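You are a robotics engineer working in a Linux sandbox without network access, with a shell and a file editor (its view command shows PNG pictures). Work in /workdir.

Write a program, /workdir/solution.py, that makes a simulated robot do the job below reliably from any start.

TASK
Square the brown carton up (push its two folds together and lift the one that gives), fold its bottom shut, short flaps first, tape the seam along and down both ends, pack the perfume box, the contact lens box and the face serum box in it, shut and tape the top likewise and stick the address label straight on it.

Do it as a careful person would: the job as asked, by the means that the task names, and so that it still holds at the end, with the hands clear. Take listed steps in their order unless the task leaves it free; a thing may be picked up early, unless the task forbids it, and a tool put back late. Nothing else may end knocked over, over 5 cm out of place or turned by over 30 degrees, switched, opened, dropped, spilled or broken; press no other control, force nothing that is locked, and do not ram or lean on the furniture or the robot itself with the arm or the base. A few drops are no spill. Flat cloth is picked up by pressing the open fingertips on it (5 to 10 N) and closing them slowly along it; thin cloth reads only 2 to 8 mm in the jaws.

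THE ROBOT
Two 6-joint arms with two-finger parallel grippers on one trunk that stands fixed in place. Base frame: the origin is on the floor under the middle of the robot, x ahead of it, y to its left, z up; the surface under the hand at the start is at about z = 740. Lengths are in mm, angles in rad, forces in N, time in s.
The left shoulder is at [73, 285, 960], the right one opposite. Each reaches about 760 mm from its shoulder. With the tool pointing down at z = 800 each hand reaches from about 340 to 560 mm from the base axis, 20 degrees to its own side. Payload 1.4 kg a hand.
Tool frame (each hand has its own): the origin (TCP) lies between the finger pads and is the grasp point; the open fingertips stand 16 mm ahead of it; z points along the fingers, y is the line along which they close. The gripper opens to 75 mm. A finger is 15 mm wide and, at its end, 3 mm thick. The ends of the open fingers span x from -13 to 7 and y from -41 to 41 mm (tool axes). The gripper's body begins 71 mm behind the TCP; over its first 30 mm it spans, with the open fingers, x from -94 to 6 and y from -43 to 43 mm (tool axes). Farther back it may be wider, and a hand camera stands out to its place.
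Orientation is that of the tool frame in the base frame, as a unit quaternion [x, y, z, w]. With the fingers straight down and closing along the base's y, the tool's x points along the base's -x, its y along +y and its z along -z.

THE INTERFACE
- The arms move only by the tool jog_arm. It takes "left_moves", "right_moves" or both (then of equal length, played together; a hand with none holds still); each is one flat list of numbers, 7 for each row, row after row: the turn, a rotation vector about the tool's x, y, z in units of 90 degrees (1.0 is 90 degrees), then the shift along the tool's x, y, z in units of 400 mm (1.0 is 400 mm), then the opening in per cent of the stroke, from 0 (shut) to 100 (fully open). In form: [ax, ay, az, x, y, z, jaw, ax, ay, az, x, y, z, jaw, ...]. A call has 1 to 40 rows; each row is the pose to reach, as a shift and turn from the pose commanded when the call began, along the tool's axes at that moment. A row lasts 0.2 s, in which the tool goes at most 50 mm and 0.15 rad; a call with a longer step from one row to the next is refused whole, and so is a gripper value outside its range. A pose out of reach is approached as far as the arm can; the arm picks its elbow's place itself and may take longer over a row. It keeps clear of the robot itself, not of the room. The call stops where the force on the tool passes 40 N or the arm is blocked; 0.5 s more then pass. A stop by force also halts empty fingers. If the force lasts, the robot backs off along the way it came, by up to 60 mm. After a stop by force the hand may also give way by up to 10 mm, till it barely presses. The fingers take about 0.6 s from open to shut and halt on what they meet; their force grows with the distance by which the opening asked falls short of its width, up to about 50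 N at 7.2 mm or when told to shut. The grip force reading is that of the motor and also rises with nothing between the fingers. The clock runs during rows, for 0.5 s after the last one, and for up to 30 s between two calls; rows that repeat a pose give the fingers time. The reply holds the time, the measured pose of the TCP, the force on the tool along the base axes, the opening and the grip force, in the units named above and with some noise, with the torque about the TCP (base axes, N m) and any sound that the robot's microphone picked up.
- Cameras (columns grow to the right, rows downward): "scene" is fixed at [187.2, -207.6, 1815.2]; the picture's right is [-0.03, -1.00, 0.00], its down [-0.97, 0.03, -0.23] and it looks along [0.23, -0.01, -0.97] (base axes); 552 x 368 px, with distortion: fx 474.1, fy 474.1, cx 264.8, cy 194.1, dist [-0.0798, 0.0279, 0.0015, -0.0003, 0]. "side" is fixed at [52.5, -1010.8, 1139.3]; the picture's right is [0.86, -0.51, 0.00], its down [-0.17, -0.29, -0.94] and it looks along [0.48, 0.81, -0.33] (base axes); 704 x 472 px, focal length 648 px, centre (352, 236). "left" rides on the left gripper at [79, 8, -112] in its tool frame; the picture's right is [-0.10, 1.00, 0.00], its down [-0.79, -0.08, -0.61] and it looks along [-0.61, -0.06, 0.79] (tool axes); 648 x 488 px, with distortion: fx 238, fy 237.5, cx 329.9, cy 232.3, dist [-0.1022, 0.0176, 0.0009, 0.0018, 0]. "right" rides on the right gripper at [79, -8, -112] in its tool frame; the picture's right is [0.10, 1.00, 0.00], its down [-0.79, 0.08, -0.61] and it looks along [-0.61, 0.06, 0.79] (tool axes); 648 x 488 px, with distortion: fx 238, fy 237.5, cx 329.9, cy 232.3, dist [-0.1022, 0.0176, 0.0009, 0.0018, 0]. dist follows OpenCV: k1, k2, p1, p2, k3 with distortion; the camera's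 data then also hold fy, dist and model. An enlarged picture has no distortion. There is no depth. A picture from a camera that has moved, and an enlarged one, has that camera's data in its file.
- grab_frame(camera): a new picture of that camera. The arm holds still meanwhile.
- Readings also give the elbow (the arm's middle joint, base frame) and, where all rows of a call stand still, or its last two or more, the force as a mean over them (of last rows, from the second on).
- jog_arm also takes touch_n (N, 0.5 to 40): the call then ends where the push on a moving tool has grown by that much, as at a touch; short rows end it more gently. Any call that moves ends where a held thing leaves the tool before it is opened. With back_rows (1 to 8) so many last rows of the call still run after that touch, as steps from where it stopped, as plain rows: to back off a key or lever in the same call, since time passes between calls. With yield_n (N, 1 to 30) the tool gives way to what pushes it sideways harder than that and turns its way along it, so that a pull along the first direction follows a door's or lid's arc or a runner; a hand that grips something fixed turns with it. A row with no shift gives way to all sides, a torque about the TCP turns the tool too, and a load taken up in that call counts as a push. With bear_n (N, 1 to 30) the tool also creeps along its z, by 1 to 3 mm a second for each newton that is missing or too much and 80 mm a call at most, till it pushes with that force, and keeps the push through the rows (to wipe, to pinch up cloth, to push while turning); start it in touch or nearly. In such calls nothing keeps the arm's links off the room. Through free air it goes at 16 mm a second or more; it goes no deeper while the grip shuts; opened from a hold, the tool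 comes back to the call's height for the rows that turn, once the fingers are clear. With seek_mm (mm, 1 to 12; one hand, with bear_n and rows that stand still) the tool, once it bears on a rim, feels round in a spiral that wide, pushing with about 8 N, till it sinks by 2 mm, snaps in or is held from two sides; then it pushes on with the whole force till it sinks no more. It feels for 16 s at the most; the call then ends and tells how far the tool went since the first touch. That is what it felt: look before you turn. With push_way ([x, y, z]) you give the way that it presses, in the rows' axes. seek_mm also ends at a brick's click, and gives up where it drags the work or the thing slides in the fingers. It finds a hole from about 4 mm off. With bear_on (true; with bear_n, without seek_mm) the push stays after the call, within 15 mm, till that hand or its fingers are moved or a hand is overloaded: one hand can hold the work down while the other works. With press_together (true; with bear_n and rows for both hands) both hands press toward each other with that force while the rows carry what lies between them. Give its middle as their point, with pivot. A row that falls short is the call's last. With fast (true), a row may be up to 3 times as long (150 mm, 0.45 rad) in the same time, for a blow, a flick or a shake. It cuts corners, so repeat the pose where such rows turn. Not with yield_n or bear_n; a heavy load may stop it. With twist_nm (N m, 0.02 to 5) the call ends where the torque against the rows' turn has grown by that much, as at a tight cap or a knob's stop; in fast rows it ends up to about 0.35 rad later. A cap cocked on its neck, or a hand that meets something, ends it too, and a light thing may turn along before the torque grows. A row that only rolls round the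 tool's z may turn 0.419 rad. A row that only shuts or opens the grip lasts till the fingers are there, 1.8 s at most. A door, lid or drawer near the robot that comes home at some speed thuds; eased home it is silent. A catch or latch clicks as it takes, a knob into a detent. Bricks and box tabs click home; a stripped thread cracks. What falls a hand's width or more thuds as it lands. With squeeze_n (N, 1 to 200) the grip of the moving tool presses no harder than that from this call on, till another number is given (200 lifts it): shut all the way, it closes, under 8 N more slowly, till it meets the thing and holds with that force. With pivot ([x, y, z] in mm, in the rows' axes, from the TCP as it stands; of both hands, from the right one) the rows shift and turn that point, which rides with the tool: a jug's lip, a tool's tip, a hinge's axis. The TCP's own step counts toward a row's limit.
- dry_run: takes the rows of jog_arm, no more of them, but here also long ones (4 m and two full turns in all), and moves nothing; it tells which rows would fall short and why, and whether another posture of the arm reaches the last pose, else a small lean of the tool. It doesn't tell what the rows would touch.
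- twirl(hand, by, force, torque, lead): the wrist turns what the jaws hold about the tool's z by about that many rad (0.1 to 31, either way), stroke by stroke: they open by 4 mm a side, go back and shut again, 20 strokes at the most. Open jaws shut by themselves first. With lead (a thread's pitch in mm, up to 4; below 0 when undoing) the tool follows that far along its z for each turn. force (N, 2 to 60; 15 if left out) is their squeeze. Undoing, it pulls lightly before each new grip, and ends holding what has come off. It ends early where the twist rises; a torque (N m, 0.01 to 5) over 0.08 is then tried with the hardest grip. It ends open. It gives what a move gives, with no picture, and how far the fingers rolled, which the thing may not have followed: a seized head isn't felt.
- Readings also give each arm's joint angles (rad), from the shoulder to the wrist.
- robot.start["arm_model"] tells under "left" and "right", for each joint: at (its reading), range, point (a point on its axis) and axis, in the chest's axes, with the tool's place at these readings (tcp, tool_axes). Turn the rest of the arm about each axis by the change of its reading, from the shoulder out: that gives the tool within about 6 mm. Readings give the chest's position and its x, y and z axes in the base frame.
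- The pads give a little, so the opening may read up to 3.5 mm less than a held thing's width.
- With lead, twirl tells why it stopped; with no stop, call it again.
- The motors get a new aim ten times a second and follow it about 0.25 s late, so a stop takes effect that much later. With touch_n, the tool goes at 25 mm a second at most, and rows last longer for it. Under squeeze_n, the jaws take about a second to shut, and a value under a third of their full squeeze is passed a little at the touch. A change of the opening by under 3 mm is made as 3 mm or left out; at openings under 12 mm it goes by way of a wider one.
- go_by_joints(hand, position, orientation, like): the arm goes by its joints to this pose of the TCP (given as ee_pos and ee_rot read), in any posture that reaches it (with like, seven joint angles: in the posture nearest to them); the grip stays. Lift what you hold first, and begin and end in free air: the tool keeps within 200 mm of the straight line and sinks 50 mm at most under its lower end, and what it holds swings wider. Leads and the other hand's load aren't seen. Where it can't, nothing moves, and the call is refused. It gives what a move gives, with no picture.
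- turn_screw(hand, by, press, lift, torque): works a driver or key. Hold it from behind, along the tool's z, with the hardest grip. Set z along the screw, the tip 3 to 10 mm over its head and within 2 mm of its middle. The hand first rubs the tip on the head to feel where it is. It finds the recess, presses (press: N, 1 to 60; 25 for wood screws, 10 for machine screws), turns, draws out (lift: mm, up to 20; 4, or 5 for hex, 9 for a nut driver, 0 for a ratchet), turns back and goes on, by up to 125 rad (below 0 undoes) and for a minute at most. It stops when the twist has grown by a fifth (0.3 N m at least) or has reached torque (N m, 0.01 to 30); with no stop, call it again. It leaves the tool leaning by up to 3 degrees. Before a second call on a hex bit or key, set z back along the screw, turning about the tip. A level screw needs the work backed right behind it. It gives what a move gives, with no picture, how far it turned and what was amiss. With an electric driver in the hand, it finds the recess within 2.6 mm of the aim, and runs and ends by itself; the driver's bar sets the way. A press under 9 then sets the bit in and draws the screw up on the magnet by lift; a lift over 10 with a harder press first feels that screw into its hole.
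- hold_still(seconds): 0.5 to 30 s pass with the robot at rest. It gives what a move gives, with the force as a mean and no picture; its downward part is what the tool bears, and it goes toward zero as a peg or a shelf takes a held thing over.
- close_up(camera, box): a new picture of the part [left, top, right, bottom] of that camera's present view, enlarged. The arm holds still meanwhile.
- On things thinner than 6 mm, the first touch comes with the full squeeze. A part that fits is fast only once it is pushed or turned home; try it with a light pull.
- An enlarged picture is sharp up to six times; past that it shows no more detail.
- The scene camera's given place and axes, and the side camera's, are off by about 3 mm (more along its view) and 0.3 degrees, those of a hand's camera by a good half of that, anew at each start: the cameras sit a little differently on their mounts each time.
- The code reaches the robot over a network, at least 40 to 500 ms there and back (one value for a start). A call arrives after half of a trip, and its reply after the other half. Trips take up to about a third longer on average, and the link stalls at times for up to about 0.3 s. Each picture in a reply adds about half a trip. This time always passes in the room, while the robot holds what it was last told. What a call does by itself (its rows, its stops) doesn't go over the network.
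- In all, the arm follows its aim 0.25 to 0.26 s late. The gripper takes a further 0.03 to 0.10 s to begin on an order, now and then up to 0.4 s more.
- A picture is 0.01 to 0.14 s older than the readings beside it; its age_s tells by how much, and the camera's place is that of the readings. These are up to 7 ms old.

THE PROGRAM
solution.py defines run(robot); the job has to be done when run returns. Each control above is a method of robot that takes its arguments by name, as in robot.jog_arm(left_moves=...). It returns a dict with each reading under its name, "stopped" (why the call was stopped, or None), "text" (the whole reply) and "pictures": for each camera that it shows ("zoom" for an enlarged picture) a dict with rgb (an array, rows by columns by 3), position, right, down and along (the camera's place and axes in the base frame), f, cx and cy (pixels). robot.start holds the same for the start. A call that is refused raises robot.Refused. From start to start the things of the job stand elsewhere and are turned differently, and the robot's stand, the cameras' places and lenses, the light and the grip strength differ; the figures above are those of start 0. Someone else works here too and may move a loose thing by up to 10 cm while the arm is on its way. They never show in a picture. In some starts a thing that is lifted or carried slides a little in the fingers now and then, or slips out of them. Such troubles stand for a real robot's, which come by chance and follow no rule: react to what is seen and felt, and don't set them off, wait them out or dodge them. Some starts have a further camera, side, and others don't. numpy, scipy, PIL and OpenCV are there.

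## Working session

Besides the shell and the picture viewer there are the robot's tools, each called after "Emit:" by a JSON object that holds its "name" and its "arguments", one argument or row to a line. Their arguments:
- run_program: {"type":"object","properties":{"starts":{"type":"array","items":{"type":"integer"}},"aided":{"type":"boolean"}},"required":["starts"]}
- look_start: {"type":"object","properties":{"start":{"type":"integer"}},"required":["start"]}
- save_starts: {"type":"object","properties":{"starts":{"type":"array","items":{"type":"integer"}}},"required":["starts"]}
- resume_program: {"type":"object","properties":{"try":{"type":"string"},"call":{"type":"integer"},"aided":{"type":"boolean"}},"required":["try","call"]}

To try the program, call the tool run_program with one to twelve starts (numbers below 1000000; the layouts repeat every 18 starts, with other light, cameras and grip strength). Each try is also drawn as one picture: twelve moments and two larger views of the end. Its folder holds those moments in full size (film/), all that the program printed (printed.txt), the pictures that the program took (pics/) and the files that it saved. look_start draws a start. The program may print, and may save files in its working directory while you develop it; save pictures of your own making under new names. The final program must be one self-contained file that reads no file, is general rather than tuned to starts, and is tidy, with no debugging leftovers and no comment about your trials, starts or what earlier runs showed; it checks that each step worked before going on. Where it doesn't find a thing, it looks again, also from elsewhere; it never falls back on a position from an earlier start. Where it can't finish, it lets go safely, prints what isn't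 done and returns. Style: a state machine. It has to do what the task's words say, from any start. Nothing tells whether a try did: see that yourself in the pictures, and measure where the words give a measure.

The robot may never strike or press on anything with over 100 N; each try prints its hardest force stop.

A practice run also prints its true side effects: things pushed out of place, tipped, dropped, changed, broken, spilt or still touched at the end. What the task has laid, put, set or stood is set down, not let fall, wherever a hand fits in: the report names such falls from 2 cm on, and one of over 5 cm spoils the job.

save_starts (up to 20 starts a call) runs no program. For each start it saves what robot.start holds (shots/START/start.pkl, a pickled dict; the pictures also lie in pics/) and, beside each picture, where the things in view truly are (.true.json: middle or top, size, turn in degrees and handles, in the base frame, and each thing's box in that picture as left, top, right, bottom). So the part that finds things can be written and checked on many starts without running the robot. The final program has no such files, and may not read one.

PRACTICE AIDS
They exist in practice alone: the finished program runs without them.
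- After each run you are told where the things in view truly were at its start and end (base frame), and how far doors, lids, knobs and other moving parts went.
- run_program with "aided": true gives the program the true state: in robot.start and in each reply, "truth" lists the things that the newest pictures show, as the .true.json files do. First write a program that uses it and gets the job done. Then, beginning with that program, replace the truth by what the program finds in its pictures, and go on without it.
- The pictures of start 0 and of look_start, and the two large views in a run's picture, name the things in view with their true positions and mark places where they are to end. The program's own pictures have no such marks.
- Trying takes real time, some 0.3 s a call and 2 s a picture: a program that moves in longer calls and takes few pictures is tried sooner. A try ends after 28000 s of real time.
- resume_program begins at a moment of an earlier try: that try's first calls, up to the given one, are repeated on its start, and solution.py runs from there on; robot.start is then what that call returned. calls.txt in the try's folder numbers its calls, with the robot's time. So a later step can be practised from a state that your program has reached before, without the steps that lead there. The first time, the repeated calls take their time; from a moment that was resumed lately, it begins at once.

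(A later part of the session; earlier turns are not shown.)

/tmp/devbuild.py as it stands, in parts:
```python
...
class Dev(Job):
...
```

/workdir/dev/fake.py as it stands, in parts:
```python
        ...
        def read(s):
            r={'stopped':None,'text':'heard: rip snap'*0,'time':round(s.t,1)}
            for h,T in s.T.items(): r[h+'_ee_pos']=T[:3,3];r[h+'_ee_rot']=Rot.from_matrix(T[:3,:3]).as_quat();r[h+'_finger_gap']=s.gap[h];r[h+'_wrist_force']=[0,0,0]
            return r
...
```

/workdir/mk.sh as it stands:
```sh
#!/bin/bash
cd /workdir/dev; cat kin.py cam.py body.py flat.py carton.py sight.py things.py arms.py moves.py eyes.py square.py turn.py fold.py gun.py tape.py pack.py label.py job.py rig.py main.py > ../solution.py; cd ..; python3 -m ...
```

Emit:
{"name": "resume_program", "arguments": {
  "try": "119_start9037",
  "call": 75
}}

```text
start 9037: the program ran to its end; ended at 1868 s after 902 calls; force stops 0; side effects: none; picture: runs/120_start9037/film.png
truly, at the start (base frame, mm): brown carton middle [529.0, -151.0, 742.0], turned -72.0 degrees; perfume box middle [381.0, 36.0, 758.0], turned -178.0 degrees; brown carton inside top [486.0, -165.0, 818.0], turned -72.0 degrees; contact lens box middle [420.0, 220.0, 753.0], turned 142.0 degrees; face serum box middle [490.0, 38.0, 757.0], turned 33.0 degrees; address label middle [618.0, 68.0, 815.0], turned -68.0 degrees; brown carton left bottom flap middle [439.0, -149.0, 748.0], turned to 0.0 degrees (shut 90.0, open 0.0); brown carton front bottom flap middle [444.0, -179.0, 742.0], turned to 0.0 degrees (shut 90.0, open 0.0); brown carton left wall middle [520.0, -123.0, 748.0], turned to 2.0 degrees (shut 90.0, open 0.0); brown carton back bottom flap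 middle [490.0, -321.0, 751.0], turned to 0.0 degrees (shut 90.0, open 0.0); brown carton right bottom flap middle [503.0, -349.0, 744.0], turned to -0.0 degrees (shut 90.0, open 0.0); brown carton left top flap middle [601.0, -97.0, 748.0], turned to 0.0 degrees (shut 90.0, open 0.0); brown carton back wall middle [575.0, -294.0, 751.0], turned to 178.0 degrees (shut 90.0, open 0.0); brown carton front top flap middle [613.0, -124.0, 742.0], turned to 0.0 degrees (shut 90.0, open 0.0); brown carton right wall middle [584.0, -323.0, 744.0], turned to 2.0 degrees (shut 90.0, open 0.0)
truly, at the end (base frame, mm): brown carton middle [479.0, -119.0, 792.0], turned -45.0 degrees; perfume box middle [432.0, -172.0, 765.0], turned 136.0 degrees; brown carton inside top [425.0, -174.0, 748.0], turned -45.0 degrees; contact lens box middle [392.0, -216.0, 760.0], turned -45.0 degrees; face serum box middle [470.0, -137.0, 764.0], turned 135.0 degrees; address label middle [401.0, -200.0, 845.0], turned -134.0 degrees; red tape gun middle [534.0, -542.0, 769.0], turned 10.0 degrees
truly, parts that move: brown carton left bottom flap turns from 90 (shut) to 0 (open) degrees: 0 at the start, 0 to 143 on the way, 89.7 at the end; brown carton front bottom flap turns from 90 (shut) to 0 (open) degrees: 0 at the start, -28.1 to 90.3 on the way, 90 at the end; brown carton left wall turns from 90 (shut) to 0 (open) degrees: 2 at the start, 2 to 135 on the way, 89.8 at the end; brown carton back bottom flap turns from 90 (shut) to 0 (open) degrees: 0 at the start, -14.6 to 90.3 on the way, 90 at the end; brown carton right bottom flap turns from 90 (shut) to 0 (open) degrees: -0 at the start, -0 to 148.4 on the way, 89.7 at the end; brown carton left top flap turns from 90 (shut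) to 0 (open) degrees: 0 at the start, -1.4 to 139.3 on the way, 90 at the end; brown carton back wall turns from 90 (shut) to 0 (open) degrees: 178 at the start, 45 to 178 on the way, 90.2 at the end; brown carton front top flap turns from 90 (shut) to 0 (open) degrees: 0 at the start, -23.6 to 90.3 on the way, 90.2 at the end
turn_over: stopped in row 1 (right hand): the held thing left the tool
```

```bash
cd /workdir; cat > dev/main.py <<'E'
def run(robot):
    Dev(robot).run()
E
./mk.sh; cp solution.py /tmp/devbuild.py; python3 final.py; wc solution.py; python3 -c "import ast;ast.parse(open('solution.py').read())"; grep -n "note(\|keep(\|Dev\|pickle\|open(" solution.py | head; tail -12 solution.py; cp solution.py final_e.py
```

```text
undefined set()
unused set()
twice []
3441 lines; longest 140
  3440  21583 160524 solution.py
        for name in list(self.goods):
            self.see_good(name)
        return state

    def undone(self):
        steps = [("taping the bottom", self.taped.get(BOTTOM)), *[(f"packing the {name}", name in self.inside) for name in GOODS],
                 ("taping the top", self.taped.get(LID)), ("the label", self.labelled), ("putting the tape gun back", self.tidied)]
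        return ", ".join(step for step, done in steps if not done)


def run(robot):
    Job(robot).run()
```

Emit:
{"name": "run_program", "arguments": {
  "starts": [9042,9043,9044,9045,9046,9047,9048,9049,9050,9051,9052,9053]
}}

```text
start 9042: the program ran to its end; ended at 1469 s after 828 calls; force stops 0; side effects: none; picture: runs/121_start9042/film.png
truly, at the start (base frame, mm): brown carton middle [343.0, -190.0, 742.0], turned -95.0 degrees; perfume box middle [325.0, 132.0, 758.0], turned -164.0 degrees; brown carton inside top [299.0, -186.0, 818.0], turned -95.0 degrees; contact lens box middle [422.0, 24.0, 753.0], turned 85.0 degrees; face serum box middle [423.0, 293.0, 757.0], turned -72.0 degrees; address label middle [528.0, 90.0, 815.0], turned -81.0 degrees; brown carton left bottom flap middle [261.0, -153.0, 748.0], turned to 0.0 degrees (shut 90.0, open 0.0); brown carton left wall middle [346.0, -160.0, 748.0], turned to 2.0 degrees (shut 90.0, open 0.0); brown carton front bottom flap middle [255.0, -182.0, 742.0], turned to 0.0 degrees (shut 90.0, open 0.0); brown carton left top flap middle [430.0, -168.0, 748.0], turned to 0.0 degrees (shut 90.0, open 0.0); brown carton front top flap middle [432.0, -198.0, 742.0], turned to 0.0 degrees (shut 90.0, open 0.0); brown carton back bottom flap middle [241.0, -332.0, 751.0], turned to 0.0 degrees (shut 90.0, open 0.0); brown carton back wall middle [330.0, -340.0, 751.0], turned to 178.0 degrees (shut 90.0, open 0.0); brown carton right bottom flap middle [242.0, -362.0, 744.0], turned to -0.0 degrees (shut 90.0, open 0.0); brown carton right wall middle [327.0, -370.0, 744.0], turned to 2.0 degrees (shut 90.0, open 0.0); brown carton back top flap middle [418.0,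 -348.0, 751.0], turned to 0.0 degrees (shut 90.0, open 0.0)
truly, at the end (base frame, mm): brown carton middle [458.0, -133.0, 792.0], turned -76.0 degrees; perfume box middle [394.0, -151.0, 765.0], turned 106.0 degrees; brown carton inside top [383.0, -151.0, 748.0], turned -76.0 degrees; contact lens box middle [334.0, -167.0, 760.0], turned -76.0 degrees; face serum box middle [441.0, -143.0, 764.0], turned 104.0 degrees; address label middle [344.0, -165.0, 845.0], turned -166.0 degrees; red tape gun middle [436.0, -572.0, 769.0], turned 22.0 degrees
truly, parts that move: brown carton left bottom flap turns from 90 (shut) to 0 (open) degrees: 0 at the start, 0 to 134.8 on the way, 89.7 at the end; brown carton left wall turns from 90 (shut) to 0 (open) degrees: 2 at the start, 2 to 135 on the way, 89 at the end; brown carton front bottom flap turns from 90 (shut) to 0 (open) degrees: 0 at the start, -23.4 to 90.3 on the way, 90 at the end; brown carton left top flap turns from 90 (shut) to 0 (open) degrees: 0 at the start, 0 to 137 on the way, 89.9 at the end; brown carton front top flap turns from 90 (shut) to 0 (open) degrees: 0 at the start, -25 to 90.3 on the way, 90.2 at the end; brown carton back bottom flap turns from 90 (shut) to 0 (open) degrees: 0 at the start, -25 to 90.3 on the way, 90 at the end; brown carton back wall turns from 90 (shut) to 0 (open) degrees: 178 at the start, 45 to 178 on the way, 91 at the end; brown carton right bottom flap turns from 90 (shut) to 0 (open) degrees: -0 at the start, -0 to 143 on the way, 89.7 at the end
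The carton is packed, taped and labelled.

start 9043: the program ran to its end; ended at 2210 s after 1090 calls; force stops 0; side effects: none; picture: runs/121_start9043/film.png
truly, at the start (base frame, mm): brown carton middle [400.0, -65.0, 742.0], turned -90.0 degrees; perfume box middle [387.0, 112.0, 758.0], turned 179.0 degrees; brown carton inside top [355.0, -65.0, 818.0], turned -90.0 degrees; contact lens box middle [488.0, 273.0, 753.0], turned 177.0 degrees; face serum box middle [404.0, 296.0, 757.0], turned -89.0 degrees; address label middle [498.0, 150.0, 815.0], turned -90.0 degrees; brown carton front bottom flap middle [311.0, -65.0, 742.0], turned to 0.0 degrees (shut 90.0, open 0.0); brown carton left bottom flap middle [315.0, -35.0, 748.0], turned to 0.0 degrees (shut 90.0, open 0.0); brown carton back bottom flap middle [311.0, -215.0, 751.0], turned to 0.0 degrees (shut 90.0, open 0.0); brown carton left wall middle [400.0, -35.0, 748.0], turned to 2.0 degrees (shut 90.0, open 0.0); brown carton back wall middle [400.0, -215.0, 751.0], turned to 178.0 degrees (shut 90.0, open 0.0); brown carton right bottom flap middle [315.0, -245.0, 744.0], turned to -0.0 degrees (shut 90.0, open 0.0); brown carton right wall middle [400.0, -245.0, 744.0], turned to 2.0 degrees (shut 90.0, open 0.0); label feeder middle [531.0, 150.0, 777.0], turned -90.0 degrees; brown carton left top flap middle [485.0, -35.0, 748.0], turned to 0.0 degrees (shut 90.0, open 0.0); brown carton front top flap middle [489.0, -65.0, 742.0], turned to 0.0 degrees (shut 90.0, open 0.0)
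truly, at the end (base frame, mm): brown carton middle [415.0, -82.0, 792.0], turned -51.0 degrees; perfume box middle [362.0, -128.0, 765.0], turned -50.0 degrees; brown carton inside top [355.0, -131.0, 748.0], turned -51.0 degrees; contact lens box middle [316.0, -167.0, 760.0], turned -51.0 degrees; face serum box middle [396.0, -90.0, 764.0], turned -51.0 degrees; address label middle [323.0, -157.0, 845.0], turned -142.0 degrees; red tape gun middle [423.0, -478.0, 769.0], turned 11.0 degrees
truly, parts that move: brown carton front bottom flap turns from 90 (shut) to 0 (open) degrees: 0 at the start, -25.7 to 90.3 on the way, 90 at the end; brown carton left bottom flap turns from 90 (shut) to 0 (open) degrees: 0 at the start, -0.2 to 139.8 on the way, 89.7 at the end; brown carton back bottom flap turns from 90 (shut) to 0 (open) degrees: 0 at the start, -14.4 to 90.3 on the way, 90 at the end; brown carton left wall turns from 90 (shut) to 0 (open) degrees: 2 at the start, 2 to 135 on the way, 89.6 at the end; brown carton back wall turns from 90 (shut) to 0 (open) degrees: 178 at the start, 45 to 178 on the way, 90.4 at the end; brown carton right bottom flap turns from 90 (shut) to 0 (open) degrees: -0 at the start, -0 to 143.2 on the way, 89.7 at the end; brown carton right wall turns from 90 (shut) to 0 (open) degrees: 2 at the start, 2 to 135 on the way, 89.6 at the end; brown carton left top flap turns from 90 (shut) to 0 (open) degrees: 0 at the start, -0.3 to 138.4 on the way, 89.9 at the end
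square: neither fold gave
pack: the face serum box isn't where it was
tape: stopped in row 9 (left hand): the arm was blocked
The carton is packed, taped and labelled.

start 9044: the program ran to its end; ended at 1665 s after 960 calls; force stops 0; side effects: none; picture: runs/121_start9044/film.png
truly, at the start (base frame, mm): brown carton middle [340.0, -108.0, 742.0], turned -79.0 degrees; perfume box middle [357.0, 194.0, 758.0], turned 119.0 degrees; brown carton inside top [296.0, -117.0, 818.0], turned -79.0 degrees; contact lens box middle [272.0, 184.0, 753.0], turned 95.0 degrees; face serum box middle [526.0, 264.0, 757.0], turned -100.0 degrees; address label middle [535.0, 101.0, 815.0], turned -118.0 degrees; brown carton left bottom flap middle [251.0, -96.0, 748.0], turned to 0.0 degrees (shut 90.0, open 0.0); brown carton front bottom flap middle [253.0, -126.0, 742.0], turned to 0.0 degrees (shut 90.0, open 0.0); brown carton left wall middle [334.0, -79.0, 748.0], turned to 2.0 degrees (shut 90.0, open 0.0); brown carton back bottom flap middle [283.0, -273.0, 751.0], turned to 0.0 degrees (shut 90.0, open 0.0); brown carton left top flap middle [417.0, -62.0, 748.0], turned to 0.0 degrees (shut 90.0, open 0.0); brown carton front top flap middle [427.0, -91.0, 742.0], turned to 0.0 degrees (shut 90.0, open 0.0); brown carton back wall middle [370.0, -255.0, 751.0], turned to 178.0 degrees (shut 90.0, open 0.0); brown carton right bottom flap middle [293.0, -302.0, 744.0], turned to -0.0 degrees (shut 90.0, open 0.0); brown carton right wall middle [376.0, -285.0, 744.0], turned to 2.0 degrees (shut 90.0, open 0.0); brown carton back top flap middle [457.0, -238.0, 751.0], turned to 0.0 degrees (shut 90.0, open 0.0)
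truly, at the end (base frame, mm): brown carton middle [428.0, -92.0, 792.0], turned -52.0 degrees; perfume box middle [383.0, -139.0, 765.0], turned -53.0 degrees; brown carton inside top [367.0, -139.0, 748.0], turned -52.0 degrees; contact lens box middle [332.0, -175.0, 760.0], turned 127.0 degrees; face serum box middle [417.0, -109.0, 764.0], turned -52.0 degrees; address label middle [342.0, -163.0, 845.0], turned -142.0 degrees; red tape gun middle [453.0, -499.0, 769.0], turned 22.0 degrees
truly, parts that move: brown carton left bottom flap turns from 90 (shut) to 0 (open) degrees: 0 at the start, 0 to 137.4 on the way, 89.7 at the end; brown carton front bottom flap turns from 90 (shut) to 0 (open) degrees: 0 at the start, -25.2 to 90.3 on the way, 90 at the end; brown carton left wall turns from 90 (shut) to 0 (open) degrees: 2 at the start, 2 to 135 on the way, 89 at the end; brown carton back bottom flap turns from 90 (shut) to 0 (open) degrees: 0 at the start, -14.4 to 90.3 on the way, 90 at the end; brown carton left top flap turns from 90 (shut) to 0 (open) degrees: 0 at the start, 0 to 138.8 on the way, 89.9 at the end; brown carton front top flap turns from 90 (shut) to 0 (open) degrees: 0 at the start, -22.3 to 90.3 on the way, 90.2 at the end; brown carton back wall turns from 90 (shut) to 0 (open) degrees: 178 at the start, 45 to 178 on the way, 91 at the end; brown carton right bottom flap turns from 90 (shut) to 0 (open) degrees: -0 at the start, -0 to 143.2 on the way, 89.7 at the end
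pack: the hand has met something on its way down to the contact lens box
The carton is packed, taped and labelled.

start 9045: the program ran to its end; ended at 1668 s after 939 calls; force stops 0; side effects: none; picture: runs/121_start9045/film.png
truly, at the start (base frame, mm): brown carton middle [379.0, -207.0, 742.0], turned -80.0 degrees; perfume box middle [392.0, 32.0, 758.0], turned -9.0 degrees; brown carton inside top [335.0, -214.0, 818.0], turned -80.0 degrees; contact lens box middle [308.0, 148.0, 753.0], turned 18.0 degrees; face serum box middle [498.0, 141.0, 757.0], turned -77.0 degrees; address label middle [508.0, -18.0, 815.0], turned -83.0 degrees; brown carton left bottom flap middle [290.0, -192.0, 748.0], turned to 0.0 degrees (shut 90.0, open 0.0); brown carton front bottom flap middle [292.0, -222.0, 742.0], turned to 0.0 degrees (shut 90.0, open 0.0); brown carton left wall middle [374.0, -177.0, 748.0], turned to 2.0 degrees (shut 90.0, open 0.0); brown carton back bottom flap middle [317.0, -370.0, 751.0], turned to 0.0 degrees (shut 90.0, open 0.0); brown carton back wall middle [405.0, -354.0, 751.0], turned to 178.0 degrees (shut 90.0, open 0.0); brown carton left top flap middle [458.0, -162.0, 748.0], turned to 0.0 degrees (shut 90.0, open 0.0); brown carton right bottom flap middle [327.0, -398.0, 744.0], turned to -0.0 degrees (shut 90.0, open 0.0); brown carton front top flap middle [467.0, -191.0, 742.0], turned to 0.0 degrees (shut 90.0, open 0.0); brown carton right wall middle [410.0, -384.0, 744.0], turned to 2.0 degrees (shut 90.0, open 0.0); brown carton back top flap middle [493.0, -339.0, 751.0], turned to 0.0 degrees (shut 90.0, open 0.0)
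truly, at the end (base frame, mm): brown carton middle [454.0, -239.0, 792.0], turned -75.0 degrees; perfume box middle [388.0, -262.0, 765.0], turned 105.0 degrees; brown carton inside top [380.0, -259.0, 748.0], turned -75.0 degrees; contact lens box middle [331.0, -279.0, 760.0], turned 105.0 degrees; face serum box middle [438.0, -254.0, 764.0], turned -75.0 degrees; address label middle [343.0, -278.0, 845.0], turned -165.0 degrees; brown carton right wall middle [409.0, -364.0, 792.0], turned to 88.6 degrees (shut 90.0, open 0.0); brown carton right top flap middle [398.0, -328.0, 839.0], turned to 90.8 degrees (shut 90.0, open 0.0); brown carton back wall middle [307.0, -283.0, 792.0], turned to 91.4 degrees (shut 90.0, open 0.0); red tape gun middle [485.0, -604.0, 769.0], turned -7.0 degrees; brown carton back top flap middle [344.0, -273.0, 843.0], turned to 90.3 degrees (shut 90.0, open 0.0); brown carton right bottom flap middle [398.0, -328.0, 745.0], turned to 89.7 degrees (shut 90.0, open 0.0); brown carton back bottom flap middle [344.0, -273.0, 742.0], turned to 90.0 degrees (shut 90.0, open 0.0); folded pyjama top middle [420.0, 897.0, 771.0], turned -89.0 degrees
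truly, parts that move: brown carton left bottom flap turns from 90 (shut) to 0 (open) degrees: 0 at the start, 0 to 140.7 on the way, 89.7 at the end; brown carton front bottom flap turns from 90 (shut) to 0 (open) degrees: 0 at the start, -25.9 to 90.3 on the way, 90 at the end; brown carton left wall turns from 90 (shut) to 0 (open) degrees: 2 at the start, 2 to 135 on the way, 88.6 at the end; brown carton back bottom flap turns from 90 (shut) to 0 (open) degrees: 0 at the start, -18.2 to 90.3 on the way, 90 at the end; brown carton back wall turns from 90 (shut) to 0 (open) degrees: 178 at the start, 45 to 178 on the way, 91.4 at the end; brown carton left top flap turns from 90 (shut) to 0 (open) degrees: 0 at the start, -1.4 to 142.9 on the way, 90 at the end; brown carton right bottom flap turns from 90 (shut) to 0 (open) degrees: -0 at the start, -0 to 150.2 on the way, 89.7 at the end; brown carton front top flap turns from 90 (shut) to 0 (open) degrees: 0 at the start, -19.7 to 90.3 on the way, 90.2 at the end
The carton is packed, taped and labelled.

start 9046: the program ran to its end; ended at 1432 s after 848 calls; force stops 2, the hardest at 40 N; side effects: none; picture: runs/121_start9046/film.png
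truly, at the start (base frame, mm): brown carton middle [389.0, -74.0, 742.0], turned -124.0 degrees; perfume box middle [240.0, 118.0, 758.0], turned 168.0 degrees; brown carton inside top [353.0, -49.0, 818.0], turned -124.0 degrees; contact lens box middle [336.0, 159.0, 753.0], turned -84.0 degrees; face serum box middle [448.0, 312.0, 757.0], turned 167.0 degrees; address label middle [482.0, 176.0, 815.0], turned -94.0 degrees; label feeder middle [515.0, 173.0, 777.0], turned -94.0 degrees; brown carton back bottom flap middle [231.0, -148.0, 751.0], turned to 0.0 degrees (shut 90.0, open 0.0); brown carton front bottom flap middle [316.0, -24.0, 742.0], turned to 0.0 degrees (shut 90.0, open 0.0); brown carton left bottom flap middle [336.0, -1.0, 748.0], turned to 0.0 degrees (shut 90.0, open 0.0); brown carton back wall middle [305.0, -198.0, 751.0], turned to 178.0 degrees (shut 90.0, open 0.0); brown carton left wall middle [407.0, -49.0, 748.0], turned to 2.0 degrees (shut 90.0, open 0.0); brown carton right wall middle [288.0, -223.0, 744.0], turned to 2.0 degrees (shut 90.0, open 0.0); brown carton back top flap middle [378.0, -248.0, 751.0], turned to 0.0 degrees (shut 90.0, open 0.0); brown carton left top flap middle [477.0, -97.0, 748.0], turned to 0.0 degrees (shut 90.0, open 0.0); brown carton front top flap middle [463.0, -124.0, 742.0], turned to 0.0 degrees (shut 90.0, open 0.0)
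truly, at the end (base frame, mm): brown carton middle [581.0, -143.0, 792.0], turned -93.0 degrees; perfume box middle [283.0, 257.0, 758.0], turned -180.0 degrees; brown carton inside top [504.0, -140.0, 748.0], turned -93.0 degrees; contact lens box middle [336.0, 159.0, 753.0], turned -84.0 degrees; face serum box middle [448.0, 312.0, 757.0], turned 167.0 degrees; address label middle [482.0, 176.0, 815.0], turned -94.0 degrees; red tape gun middle [375.0, -479.0, 769.0], turned 26.0 degrees
truly, parts that move: brown carton back bottom flap turns from 90 (shut) to 0 (open) degrees: 0 at the start, -23.6 to 90.3 on the way, 90.2 at the end; brown carton front bottom flap turns from 90 (shut) to 0 (open) degrees: 0 at the start, -25.4 to 90.3 on the way, 90.2 at the end; brown carton left bottom flap turns from 90 (shut) to 0 (open) degrees: 0 at the start, 0 to 137.7 on the way, 89.9 at the end; brown carton back wall turns from 90 (shut) to 0 (open) degrees: 178 at the start, 45 to 178 on the way, 91.5 at the end; brown carton left wall turns from 90 (shut) to 0 (open) degrees: 2 at the start, 2 to 135 on the way, 88.5 at the end; brown carton right wall turns from 90 (shut) to 0 (open) degrees: 2 at the start, 2 to 135 on the way, 88.5 at the end; brown carton back top flap turns from 90 (shut) to 0 (open) degrees: 0 at the start, -0.1 to 3.4 on the way, 1.3 at the end; brown carton left top flap turns from 90 (shut) to 0 (open) degrees: 0 at the start, -0.9 to 0.3 on the way, -0.9 at the end
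square: stopped in row 5 (right hand): the force on the tool passed its limit at 40 N (the readings are from after the stop) (hand on the other arm)
square: stopped in row 4 (right hand): the force on the tool passed its limit at 40 N (the readings are from after the stop)
square: a hand is held up by something
square: a hand is held up by something
square: a hand is held up by something
turn_over: stopped in row 1 (right hand): the held thing left the tool
turn_over: the left hand didn't get hold of the flap
turn_over: no room to take the carton by a flap
turn_over: no room to take the carton by a flap
turn_over: no room to take the carton by a flap
turn_over: no room to take the carton by a flap
turn_over: no room to take the carton by a flap
turn_over: I didn't manage to turn the carton over
Not done: packing the face serum box, packing the contact lens box, packing the perfume box, taping the top, the label, putting the tape gun back.

start 9047: the program ran to its end; ended at 2039 s after 1043 calls; force stops 0; side effects: none; picture: runs/121_start9047/film.png
truly, at the start (base frame, mm): brown carton middle [440.0, -175.0, 742.0], turned -86.0 degrees; perfume box middle [399.0, 2.0, 758.0], turned -91.0 degrees; brown carton inside top [396.0, -178.0, 818.0], turned -86.0 degrees; contact lens box middle [464.0, 203.0, 753.0], turned -175.0 degrees; face serum box middle [294.0, 295.0, 757.0], turned 16.0 degrees; address label middle [498.0, 100.0, 815.0], turned -90.0 degrees; brown carton left bottom flap middle [354.0, -151.0, 748.0], turned to 0.0 degrees (shut 90.0, open 0.0); brown carton front bottom flap middle [352.0, -181.0, 742.0], turned to 0.0 degrees (shut 90.0, open 0.0); brown carton left wall middle [438.0, -145.0, 748.0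], turned to 2.0 degrees (shut 90.0, open 0.0); brown carton back bottom flap middle [363.0, -331.0, 751.0], turned to 0.0 degrees (shut 90.0, open 0.0); brown carton left top flap middle [523.0, -138.0, 748.0], turned to 0.0 degrees (shut 90.0, open 0.0); brown carton front top flap middle [529.0, -168.0, 742.0], turned to 0.0 degrees (shut 90.0, open 0.0); brown carton back wall middle [451.0, -324.0, 751.0], turned to 178.0 degrees (shut 90.0, open 0.0); brown carton right bottom flap middle [369.0, -360.0, 744.0], turned to -0.0 degrees (shut 90.0, open 0.0); brown carton right wall middle [454.0, -354.0, 744.0], turned to 2.0 degrees (shut 90.0, open 0.0); brown carton back top flap middle [540.0, -318.0, 751.0], turned to 0.0 degrees (shut 90.0, open 0.0)
truly, at the end (base frame, mm): brown carton middle [419.0, -100.0, 792.0], turned -54.0 degrees; perfume box middle [369.0, -145.0, 765.0], turned 126.0 degrees; brown carton inside top [357.0, -145.0, 748.0], turned -54.0 degrees; contact lens box middle [317.0, -180.0, 760.0], turned -54.0 degrees; face serum box middle [409.0, -119.0, 764.0], turned 126.0 degrees; address label middle [326.0, -165.0, 845.0], turned -144.0 degrees; red tape gun middle [426.0, -533.0, 769.0], turned 21.0 degrees
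truly, parts that move: brown carton left bottom flap turns from 90 (shut) to 0 (open) degrees: 0 at the start, 0 to 139.8 on the way, 89.7 at the end; brown carton front bottom flap turns from 90 (shut) to 0 (open) degrees: 0 at the start, -25.7 to 90.3 on the way, 90 at the end; brown carton left wall turns from 90 (shut) to 0 (open) degrees: 2 at the start, 2 to 135 on the way, 88.8 at the end; brown carton back bottom flap turns from 90 (shut) to 0 (open) degrees: 0 at the start, -13.3 to 90.3 on the way, 90 at the end; brown carton left top flap turns from 90 (shut) to 0 (open) degrees: 0 at the start, -1.5 to 142.5 on the way, 89.9 at the end; brown carton front top flap turns from 90 (shut) to 0 (open) degrees: 0 at the start, -24.3 to 90.3 on the way, 90.2 at the end; brown carton back wall turns from 90 (shut) to 0 (open) degrees: 178 at the start, 45 to 178 on the way, 91.2 at the end; brown carton right bottom flap turns from 90 (shut) to 0 (open) degrees: -0 at the start, -0 to 148.6 on the way, 89.7 at the end
pack: the face serum box isn't where it was
pack: the hand has met a flap
The carton is packed, taped and labelled.

start 9048: the program ran to its end; ended at 1787 s after 921 calls; force stops 0; side effects: none; picture: runs/121_start9048/film.png
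truly, at the start (base frame, mm): brown carton middle [500.0, -165.0, 742.0], turned -90.0 degrees; perfume box middle [496.0, 4.0, 758.0], turned 176.0 degrees; brown carton inside top [455.0, -165.0, 818.0], turned -90.0 degrees; contact lens box middle [351.0, 127.0, 753.0], turned -99.0 degrees; face serum box middle [523.0, 157.0, 757.0], turned -99.0 degrees; address label middle [598.0, 50.0, 815.0], turned -90.0 degrees; brown carton front bottom flap middle [411.0, -165.0, 742.0], turned to 0.0 degrees (shut 90.0, open 0.0); brown carton back bottom flap middle [411.0, -315.0, 751.0], turned to 0.0 degrees (shut 90.0, open 0.0); brown carton left bottom flap middle [415.0, -135.0, 748.0], turned to 0.0 degrees (shut 90.0, open 0.0); brown carton right bottom flap middle [415.0, -345.0, 744.0], turned to -0.0 degrees (shut 90.0, open 0.0); brown carton back wall middle [500.0, -315.0, 751.0], turned to 178.0 degrees (shut 90.0, open 0.0); brown carton left wall middle [500.0, -135.0, 748.0], turned to 2.0 degrees (shut 90.0, open 0.0); brown carton right wall middle [500.0, -345.0, 744.0], turned to 2.0 degrees (shut 90.0, open 0.0); brown carton left top flap middle [585.0, -135.0, 748.0], turned to 0.0 degrees (shut 90.0, open 0.0); brown carton front top flap middle [589.0, -165.0, 742.0], turned to 0.0 degrees (shut 90.0, open 0.0); brown carton back top flap middle [589.0, -315.0, 751.0], turned to 0.0 degrees (shut 90.0, open 0.0)
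truly, at the end (base frame, mm): brown carton middle [444.0, -92.0, 792.0], turned -51.0 degrees; perfume box middle [392.0, -141.0, 765.0], turned -49.0 degrees; brown carton inside top [384.0, -140.0, 748.0], turned -51.0 degrees; contact lens box middle [345.0, -175.0, 760.0], turned -52.0 degrees; face serum box middle [436.0, -114.0, 764.0], turned -52.0 degrees; address label middle [352.0, -173.0, 845.0], turned -141.0 degrees; red tape gun middle [524.0, -577.0, 769.0], turned 10.0 degrees
truly, parts that move: brown carton front bottom flap turns from 90 (shut) to 0 (open) degrees: 0 at the start, -24.3 to 90.3 on the way, 90 at the end; brown carton back bottom flap turns from 90 (shut) to 0 (open) degrees: 0 at the start, -29.2 to 90.3 on the way, 90 at the end; brown carton left bottom flap turns from 90 (shut) to 0 (open) degrees: 0 at the start, 0 to 138.5 on the way, 89.7 at the end; brown carton right bottom flap turns from 90 (shut) to 0 (open) degrees: -0 at the start, -0 to 145.5 on the way, 89.7 at the end; brown carton back wall turns from 90 (shut) to 0 (open) degrees: 178 at the start, 45 to 178 on the way, 90.3 at the end; brown carton left wall turns from 90 (shut) to 0 (open) degrees: 2 at the start, 2 to 135 on the way, 89.7 at the end; brown carton right wall turns from 90 (shut) to 0 (open) degrees: 2 at the start, 2 to 135 on the way, 89.7 at the end; brown carton left top flap turns from 90 (shut) to 0 (open) degrees: 0 at the start, -0.6 to 138.9 on the way, 89.9 at the end
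The carton is packed, taped and labelled.

start 9049: the program ran to its end; ended at 1636 s after 967 calls; force stops 0; side effects: none; picture: runs/121_start9049/film.png
truly, at the start (base frame, mm): brown carton middle [391.0, -84.0, 742.0], turned -94.0 degrees; perfume box middle [283.0, 91.0, 758.0], turned 157.0 degrees; brown carton inside top [347.0, -81.0, 818.0], turned -94.0 degrees; contact lens box middle [262.0, 260.0, 753.0], turned -52.0 degrees; face serum box middle [423.0, 329.0, 757.0], turned -43.0 degrees; address label middle [500.0, 161.0, 815.0], turned -72.0 degrees; label feeder middle [532.0, 171.0, 777.0], turned -72.0 degrees; brown carton left bottom flap middle [308.0, -48.0, 748.0], turned to 0.0 degrees (shut 90.0, open 0.0); brown carton front bottom flap middle [302.0, -78.0, 742.0], turned to 0.0 degrees (shut 90.0, open 0.0); brown carton left wall middle [393.0, -54.0, 748.0], turned to 2.0 degrees (shut 90.0, open 0.0); brown carton back bottom flap middle [292.0, -228.0, 751.0], turned to 0.0 degrees (shut 90.0, open 0.0); brown carton right bottom flap middle [294.0, -258.0, 744.0], turned to -0.0 degrees (shut 90.0, open 0.0); brown carton back wall middle [381.0, -234.0, 751.0], turned to 178.0 degrees (shut 90.0, open 0.0); brown carton left top flap middle [478.0, -60.0, 748.0], turned to 0.0 degrees (shut 90.0, open 0.0); brown carton front top flap middle [480.0, -90.0, 742.0], turned to 0.0 degrees (shut 90.0, open 0.0); brown carton back top flap middle [469.0, -240.0, 751.0], turned to 0.0 degrees (shut 90.0, open 0.0)
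truly, at the end (base frame, mm): brown carton middle [416.0, -89.0, 792.0], turned -50.0 degrees; perfume box middle [366.0, -139.0, 765.0], turned 132.0 degrees; brown carton inside top [356.0, -138.0, 748.0], turned -50.0 degrees; contact lens box middle [321.0, -177.0, 760.0], turned 130.0 degrees; face serum box middle [407.0, -111.0, 764.0], turned 130.0 degrees; address label middle [332.0, -169.0, 845.0], turned -140.0 degrees; red tape gun middle [428.0, -480.0, 769.0], turned 2.0 degrees
truly, parts that move: brown carton left bottom flap turns from 90 (shut) to 0 (open) degrees: 0 at the start, 0 to 137.3 on the way, 89.7 at the end; brown carton front bottom flap turns from 90 (shut) to 0 (open) degrees: 0 at the start, -22.7 to 90.3 on the way, 90 at the end; brown carton left wall turns from 90 (shut) to 0 (open) degrees: 2 at the start, 2 to 135 on the way, 88.9 at the end; brown carton back bottom flap turns from 90 (shut) to 0 (open) degrees: 0 at the start, -24.4 to 90.3 on the way, 90 at the end; brown carton right bottom flap turns from 90 (shut) to 0 (open) degrees: -0 at the start, -0 to 146.3 on the way, 89.7 at the end; brown carton back wall turns from 90 (shut) to 0 (open) degrees: 178 at the start, 45 to 178 on the way, 91.1 at the end; brown carton left top flap turns from 90 (shut) to 0 (open) degrees: 0 at the start, 0 to 138.5 on the way, 89.9 at the end; brown carton front top flap turns from 90 (shut) to 0 (open) degrees: 0 at the start, -25.3 to 90.3 on the way, 90.2 at the end
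check_tape: stopped in row 33 (right hand): the held thing left the tool
The carton is packed, taped and labelled.

start 9050: the program ran to its end; ended at 2263 s after 1121 calls; force stops 0; side effects: none; picture: runs/121_start9050/film.png
truly, at the start (base frame, mm): perfume box middle [389.0, 73.0, 758.0], turned -172.0 degrees; brown carton inside top [423.0, -107.0, 818.0], turned -93.0 degrees; contact lens box middle [380.0, 244.0, 753.0], turned -25.0 degrees; face serum box middle [264.0, 29.0, 757.0], turned -47.0 degrees; address label middle [506.0, 112.0, 815.0], turned -71.0 degrees; brown carton front bottom flap middle [379.0, -104.0, 742.0], turned to 0.0 degrees (shut 90.0, open 0.0); brown carton left bottom flap middle [385.0, -74.0, 748.0], turned to 0.0 degrees (shut 90.0, open 0.0); brown carton back bottom flap middle [371.0, -254.0, 751.0], turned to 0.0 degrees (shut 90.0, open 0.0); brown carton left wall middle [470.0, -79.0, 748.0], turned to 2.0 degrees (shut 90.0, open 0.0); brown carton right bottom flap middle [373.0, -284.0, 744.0], turned to -0.0 degrees (shut 90.0, open 0.0); brown carton back wall middle [460.0, -259.0, 751.0], turned to 178.0 degrees (shut 90.0, open 0.0); brown carton right wall middle [458.0, -289.0, 744.0], turned to 2.0 degrees (shut 90.0, open 0.0); brown carton left top flap middle [554.0, -83.0, 748.0], turned to 0.0 degrees (shut 90.0, open 0.0); brown carton front top flap middle [557.0, -114.0, 742.0], turned to 0.0 degrees (shut 90.0, open 0.0); label feeder middle [537.0, 123.0, 777.0], turned -71.0 degrees; brown carton back top flap middle [548.0, -263.0, 751.0], turned to 0.0 degrees (shut 90.0, open 0.0)
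truly, at the end (base frame, mm): brown carton middle [446.0, -229.0, 792.0], turned -63.0 degrees; perfume box middle [388.0, -271.0, 765.0], turned 116.0 degrees; brown carton inside top [378.0, -264.0, 748.0], turned -63.0 degrees; contact lens box middle [337.0, -300.0, 760.0], turned 117.0 degrees; face serum box middle [435.0, -249.0, 764.0], turned 117.0 degrees; address label middle [351.0, -288.0, 845.0], turned -153.0 degrees; brown carton back wall middle [310.0, -300.0, 792.0], turned to 90.2 degrees (shut 90.0, open 0.0); red tape gun middle [461.0, -512.0, 769.0], turned 13.0 degrees; brown carton back top flap middle [344.0, -282.0, 843.0], turned to 90.2 degrees (shut 90.0, open 0.0); brown carton right top flap middle [410.0, -325.0, 839.0], turned to 89.9 degrees (shut 90.0, open 0.0); brown carton right wall middle [427.0, -359.0, 792.0], turned to 89.8 degrees (shut 90.0, open 0.0); brown carton back bottom flap middle [344.0, -282.0, 742.0], turned to 90.0 degrees (shut 90.0, open 0.0); brown carton right bottom flap middle [410.0, -325.0, 745.0], turned to 89.7 degrees (shut 90.0, open 0.0)
truly, parts that move: brown carton front bottom flap turns from 90 (shut) to 0 (open) degrees: 0 at the start, -26.3 to 90.3 on the way, 90 at the end; brown carton left bottom flap turns from 90 (shut) to 0 (open) degrees: 0 at the start, 0 to 139 on the way, 89.7 at the end; brown carton back bottom flap turns from 90 (shut) to 0 (open) degrees: 0 at the start, -15.5 to 90.3 on the way, 90 at the end; brown carton left wall turns from 90 (shut) to 0 (open) degrees: 2 at the start, 2 to 135 on the way, 89.8 at the end; brown carton right bottom flap turns from 90 (shut) to 0 (open) degrees: -0 at the start, -0 to 148.7 on the way, 89.7 at the end; brown carton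 back wall turns from 90 (shut) to 0 (open) degrees: 178 at the start, 45 to 178 on the way, 90.2 at the end; brown carton right wall turns from 90 (shut) to 0 (open) degrees: 2 at the start, 2 to 135 on the way, 89.8 at the end; brown carton left top flap turns from 90 (shut) to 0 (open) degrees: 0 at the start, -0.1 to 138.9 on the way, 89.9 at the end
pack: the boxes in the carton leave no room
tape: stopped in row 9 (right hand): the held thing left the tool
tape: the tape gun isn't where it was
tape: the tape gun isn't where it was
The carton is packed, taped and labelled.

start 9051: the program ran to its end; ended at 1742 s after 1023 calls; force stops 0; side effects: none; picture: runs/121_start9051/film.png
truly, at the start (base frame, mm): brown carton middle [387.0, -120.0, 742.0], turned -83.0 degrees; perfume box middle [371.0, 71.0, 758.0], turned -76.0 degrees; brown carton inside top [342.0, -126.0, 818.0], turned -83.0 degrees; contact lens box middle [436.0, 280.0, 753.0], turned -6.0 degrees; face serum box middle [272.0, 127.0, 757.0], turned -149.0 degrees; address label middle [519.0, 78.0, 815.0], turned -68.0 degrees; brown carton back wall middle [405.0, -269.0, 751.0], turned to 178.0 degrees (shut 90.0, open 0.0); brown carton back bottom flap middle [316.0, -280.0, 751.0], turned to 0.0 degrees (shut 90.0, open 0.0); brown carton right wall middle [408.0, -299.0, 744.0], turned to 2.0 degrees (shut 90.0, open 0.0); brown carton left wall middle [383.0, -90.0, 748.0], turned to 2.0 degrees (shut 90.0, open 0.0); brown carton back top flap middle [493.0, -258.0, 751.0], turned to 0.0 degrees (shut 90.0, open 0.0); brown carton right bottom flap middle [324.0, -309.0, 744.0], turned to -0.0 degrees (shut 90.0, open 0.0); brown carton front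 bottom flap middle [299.0, -131.0, 742.0], turned to 0.0 degrees (shut 90.0, open 0.0); brown carton left bottom flap middle [299.0, -100.0, 748.0], turned to 0.0 degrees (shut 90.0, open 0.0); brown carton right top flap middle [493.0, -289.0, 744.0], turned to -0.0 degrees (shut 90.0, open 0.0); brown carton front top flap middle [475.0, -110.0, 742.0], turned to 0.0 degrees (shut 90.0, open 0.0)
truly, at the end (base frame, mm): brown carton middle [446.0, -220.0, 792.0], turned -61.0 degrees; perfume box middle [389.0, -260.0, 765.0], turned 120.0 degrees; brown carton inside top [379.0, -257.0, 748.0], turned -61.0 degrees; contact lens box middle [337.0, -290.0, 760.0], turned 119.0 degrees; face serum box middle [433.0, -237.0, 764.0], turned -61.0 degrees; address label middle [352.0, -282.0, 845.0], turned -150.0 degrees; red tape gun middle [407.0, -521.0, 769.0], turned 7.0 degrees; brown carton back wall middle [312.0, -295.0, 792.0], turned to 90.5 degrees (shut 90.0, open 0.0); brown carton back top flap middle [345.0, -277.0, 843.0], turned to 90.2 degrees (shut 90.0, open 0.0); brown carton right top flap middle [412.0, -318.0, 839.0], turned to 89.9 degrees (shut 90.0, open 0.0); brown carton right wall middle [430.0, -351.0, 792.0], turned to 89.5 degrees (shut 90.0, open 0.0); brown carton back bottom flap middle [345.0, -277.0, 742.0], turned to 90.0 degrees (shut 90.0, open 0.0); brown carton right bottom flap middle [412.0, -318.0, 745.0], turned to 89.7 degrees (shut 90.0, open 0.0)
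truly, parts that move: brown carton back wall turns from 90 (shut) to 0 (open) degrees: 178 at the start, 45 to 178 on the way, 90.5 at the end; brown carton back bottom flap turns from 90 (shut) to 0 (open) degrees: 0 at the start, -15.7 to 90.3 on the way, 90 at the end; brown carton right wall turns from 90 (shut) to 0 (open) degrees: 2 at the start, 2 to 135 on the way, 89.5 at the end; brown carton left wall turns from 90 (shut) to 0 (open) degrees: 2 at the start, 2 to 135 on the way, 89.5 at the end; brown carton back top flap turns from 90 (shut) to 0 (open) degrees: 0 at the start, -23.2 to 90.3 on the way, 90.2 at the end; brown carton right bottom flap turns from 90 (shut) to 0 (open) degrees: -0 at the start, -0 to 148.2 on the way, 89.7 at the end; brown carton front bottom flap turns from 90 (shut) to 0 (open) degrees: 0 at the start, -25.2 to 90.3 on the way, 90 at the end; brown carton left bottom flap turns from 90 (shut) to 0 (open) degrees: 0 at the start, 0 to 139 on the way, 89.7 at the end
pack: the hand has met a flap
The carton is packed, taped and labelled.

start 9052: the program ran to its end; ended at 1612 s after 922 calls; force stops 0; side effects: none; picture: runs/121_start9052/film.png
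truly, at the start (base frame, mm): brown carton middle [394.0, -113.0, 742.0], turned -83.0 degrees; perfume box middle [370.0, 85.0, 758.0], turned 8.0 degrees; brown carton inside top [350.0, -119.0, 818.0], turned -83.0 degrees; contact lens box middle [348.0, 194.0, 753.0], turned -10.0 degrees; face serum box middle [486.0, 309.0, 757.0], turned -114.0 degrees; address label middle [542.0, 134.0, 815.0], turned -70.0 degrees; brown carton left bottom flap middle [306.0, -94.0, 748.0], turned to 0.0 degrees (shut 90.0, open 0.0); brown carton front bottom flap middle [306.0, -124.0, 742.0], turned to 0.0 degrees (shut 90.0, open 0.0); brown carton left wall middle [390.0, -83.0, 748.0], turned to 2.0 degrees (shut 90.0, open 0.0); brown carton left top flap middle [475.0, -73.0, 748.0], turned to 0.0 degrees (shut 90.0, open 0.0); brown carton front top flap middle [482.0, -102.0, 742.0], turned to 0.0 degrees (shut 90.0, open 0.0); brown carton back bottom flap middle [324.0, -273.0, 751.0], turned to 0.0 degrees (shut 90.0, open 0.0); brown carton back wall middle [412.0, -262.0, 751.0], turned to 178.0 degrees (shut 90.0, open 0.0); brown carton right bottom flap middle [332.0, -302.0, 744.0], turned to -0.0 degrees (shut 90.0, open 0.0); label feeder middle [573.0, 145.0, 777.0], turned -70.0 degrees; brown carton right wall middle [416.0, -292.0, 744.0], turned to 2.0 degrees (shut 90.0, open 0.0)
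truly, at the end (base frame, mm): brown carton middle [422.0, -95.0, 792.0], turned -52.0 degrees; perfume box middle [374.0, -144.0, 765.0], turned 129.0 degrees; brown carton inside top [361.0, -142.0, 748.0], turned -52.0 degrees; contact lens box middle [324.0, -180.0, 760.0], turned 126.0 degrees; face serum box middle [412.0, -115.0, 764.0], turned 128.0 degrees; address label middle [331.0, -167.0, 845.0], turned -142.0 degrees; red tape gun middle [465.0, -451.0, 769.0], turned 31.0 degrees
truly, parts that move: brown carton left bottom flap turns from 90 (shut) to 0 (open) degrees: 0 at the start, 0 to 139.7 on the way, 89.7 at the end; brown carton front bottom flap turns from 90 (shut) to 0 (open) degrees: 0 at the start, -26.7 to 90.3 on the way, 90 at the end; brown carton left wall turns from 90 (shut) to 0 (open) degrees: 2 at the start, 2 to 135 on the way, 88.7 at the end; brown carton left top flap turns from 90 (shut) to 0 (open) degrees: 0 at the start, -0.8 to 140.2 on the way, 90 at the end; brown carton front top flap turns from 90 (shut) to 0 (open) degrees: 0 at the start, -23.3 to 90.3 on the way, 90.2 at the end; brown carton back bottom flap turns from 90 (shut) to 0 (open) degrees: 0 at the start, -14.7 to 90.3 on the way, 90 at the end; brown carton back wall turns from 90 (shut) to 0 (open) degrees: 178 at the start, 45 to 178 on the way, 91.3 at the end; brown carton right bottom flap turns from 90 (shut) to 0 (open) degrees: -0 at the start, -0 to 146.5 on the way, 89.7 at the end
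clear_table: the perfume box isn't where it was
The carton is packed, taped and labelled.

start 9053: the program ran to its end; ended at 2282 s after 1318 calls; force stops 0; side effects: none; picture: runs/121_start9053/film.png
truly, at the start (base frame, mm): brown carton middle [449.0, -274.0, 742.0], turned -55.0 degrees; perfume box middle [331.0, -109.0, 758.0], turned 164.0 degrees; brown carton inside top [412.0, -299.0, 818.0], turned -55.0 degrees; contact lens box middle [344.0, 150.0, 753.0], turned 179.0 degrees; face serum box middle [427.0, -47.0, 757.0], turned 95.0 degrees; address label middle [533.0, -17.0, 815.0], turned -108.0 degrees; brown carton left bottom flap middle [362.0, -298.0, 748.0], turned to 0.0 degrees (shut 90.0, open 0.0); brown carton front bottom flap middle [376.0, -325.0, 742.0], turned to 0.1 degrees (shut 90.0, open 0.0); brown carton left wall middle [432.0, -249.0, 748.0], turned to 2.0 degrees (shut 90.0, open 0.0); brown carton back bottom flap middle [462.0, -448.0, 751.0], turned to 0.0 degrees (shut 90.0, open 0.0); brown carton left top flap middle [502.0, -201.0, 748.0], turned to 0.0 degrees (shut 90.0, open 0.0); brown carton front top flap middle [522.0, -223.0, 742.0], turned to 0.0 degrees (shut 90.0, open 0.0); brown carton back wall middle [535.0, -397.0, 751.0], turned to 178.0 degrees (shut 90.0, open 0.0); brown carton right bottom flap middle [482.0, -470.0, 744.0], turned to -0.0 degrees (shut 90.0, open 0.0); brown carton right wall middle [552.0, -422.0, 744.0], turned to 2.0 degrees (shut 90.0, open 0.0); brown carton back top flap middle [608.0, -347.0, 751.0], turned to -0.1 degrees (shut 90.0, open 0.0)
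truly, at the end (base frame, mm): brown carton middle [443.0, -126.0, 792.0], turned -47.0 degrees; perfume box middle [398.0, -180.0, 765.0], turned -47.0 degrees; brown carton inside top [386.0, -179.0, 748.0], turned -47.0 degrees; contact lens box middle [351.0, -218.0, 760.0], turned -47.0 degrees; face serum box middle [433.0, -145.0, 764.0], turned -48.0 degrees; address label middle [368.0, -212.0, 845.0], turned -136.0 degrees; red tape gun middle [478.0, -706.0, 769.0], turned 13.0 degrees; folded pyjama top middle [420.0, 847.0, 771.0], turned -89.0 degrees; folded pyjama top middle [412.0, 850.0, 750.0], turned -91.0 degrees
truly, parts that move: brown carton left bottom flap turns from 90 (shut) to 0 (open) degrees: 0 at the start, 0 to 140.4 on the way, 89.7 at the end; brown carton front bottom flap turns from 90 (shut) to 0 (open) degrees: 0.1 at the start, -23.6 to 90.3 on the way, 90 at the end; brown carton left wall turns from 90 (shut) to 0 (open) degrees: 2 at the start, 2 to 135 on the way, 89.1 at the end; brown carton back bottom flap turns from 90 (shut) to 0 (open) degrees: 0 at the start, -28.3 to 90.3 on the way, 90 at the end; brown carton left top flap turns from 90 (shut) to 0 (open) degrees: 0 at the start, -1.4 to 140 on the way, 90 at the end; brown carton front top flap turns from 90 (shut) to 0 (open) degrees: 0 at the start, -14.2 to 90.3 on the way, 90.2 at the end; brown carton back wall turns from 90 (shut) to 0 (open) degrees: 178 at the start, 45 to 178 on the way, 90.9 at the end; brown carton right bottom flap turns from 90 (shut) to 0 (open) degrees: -0 at the start, -0 to 148.7 on the way, 89.7 at the end
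clear_table: the tape gun didn't come to lie well
tape: stopped in row 7 (right hand): the held thing left the tool
tape: stopped in row 8 (right hand): the held thing left the tool
tape: the tape gun isn't where it was
tape: the tape gun isn't where it was
pack: stopped in row 7 (left hand): the held thing left the tool
The carton is packed, taped and labelled.
```

```bash
cd /workdir; python3 verify.py 121_ 2>&1 | tail -15
```

```text
(no output)
```

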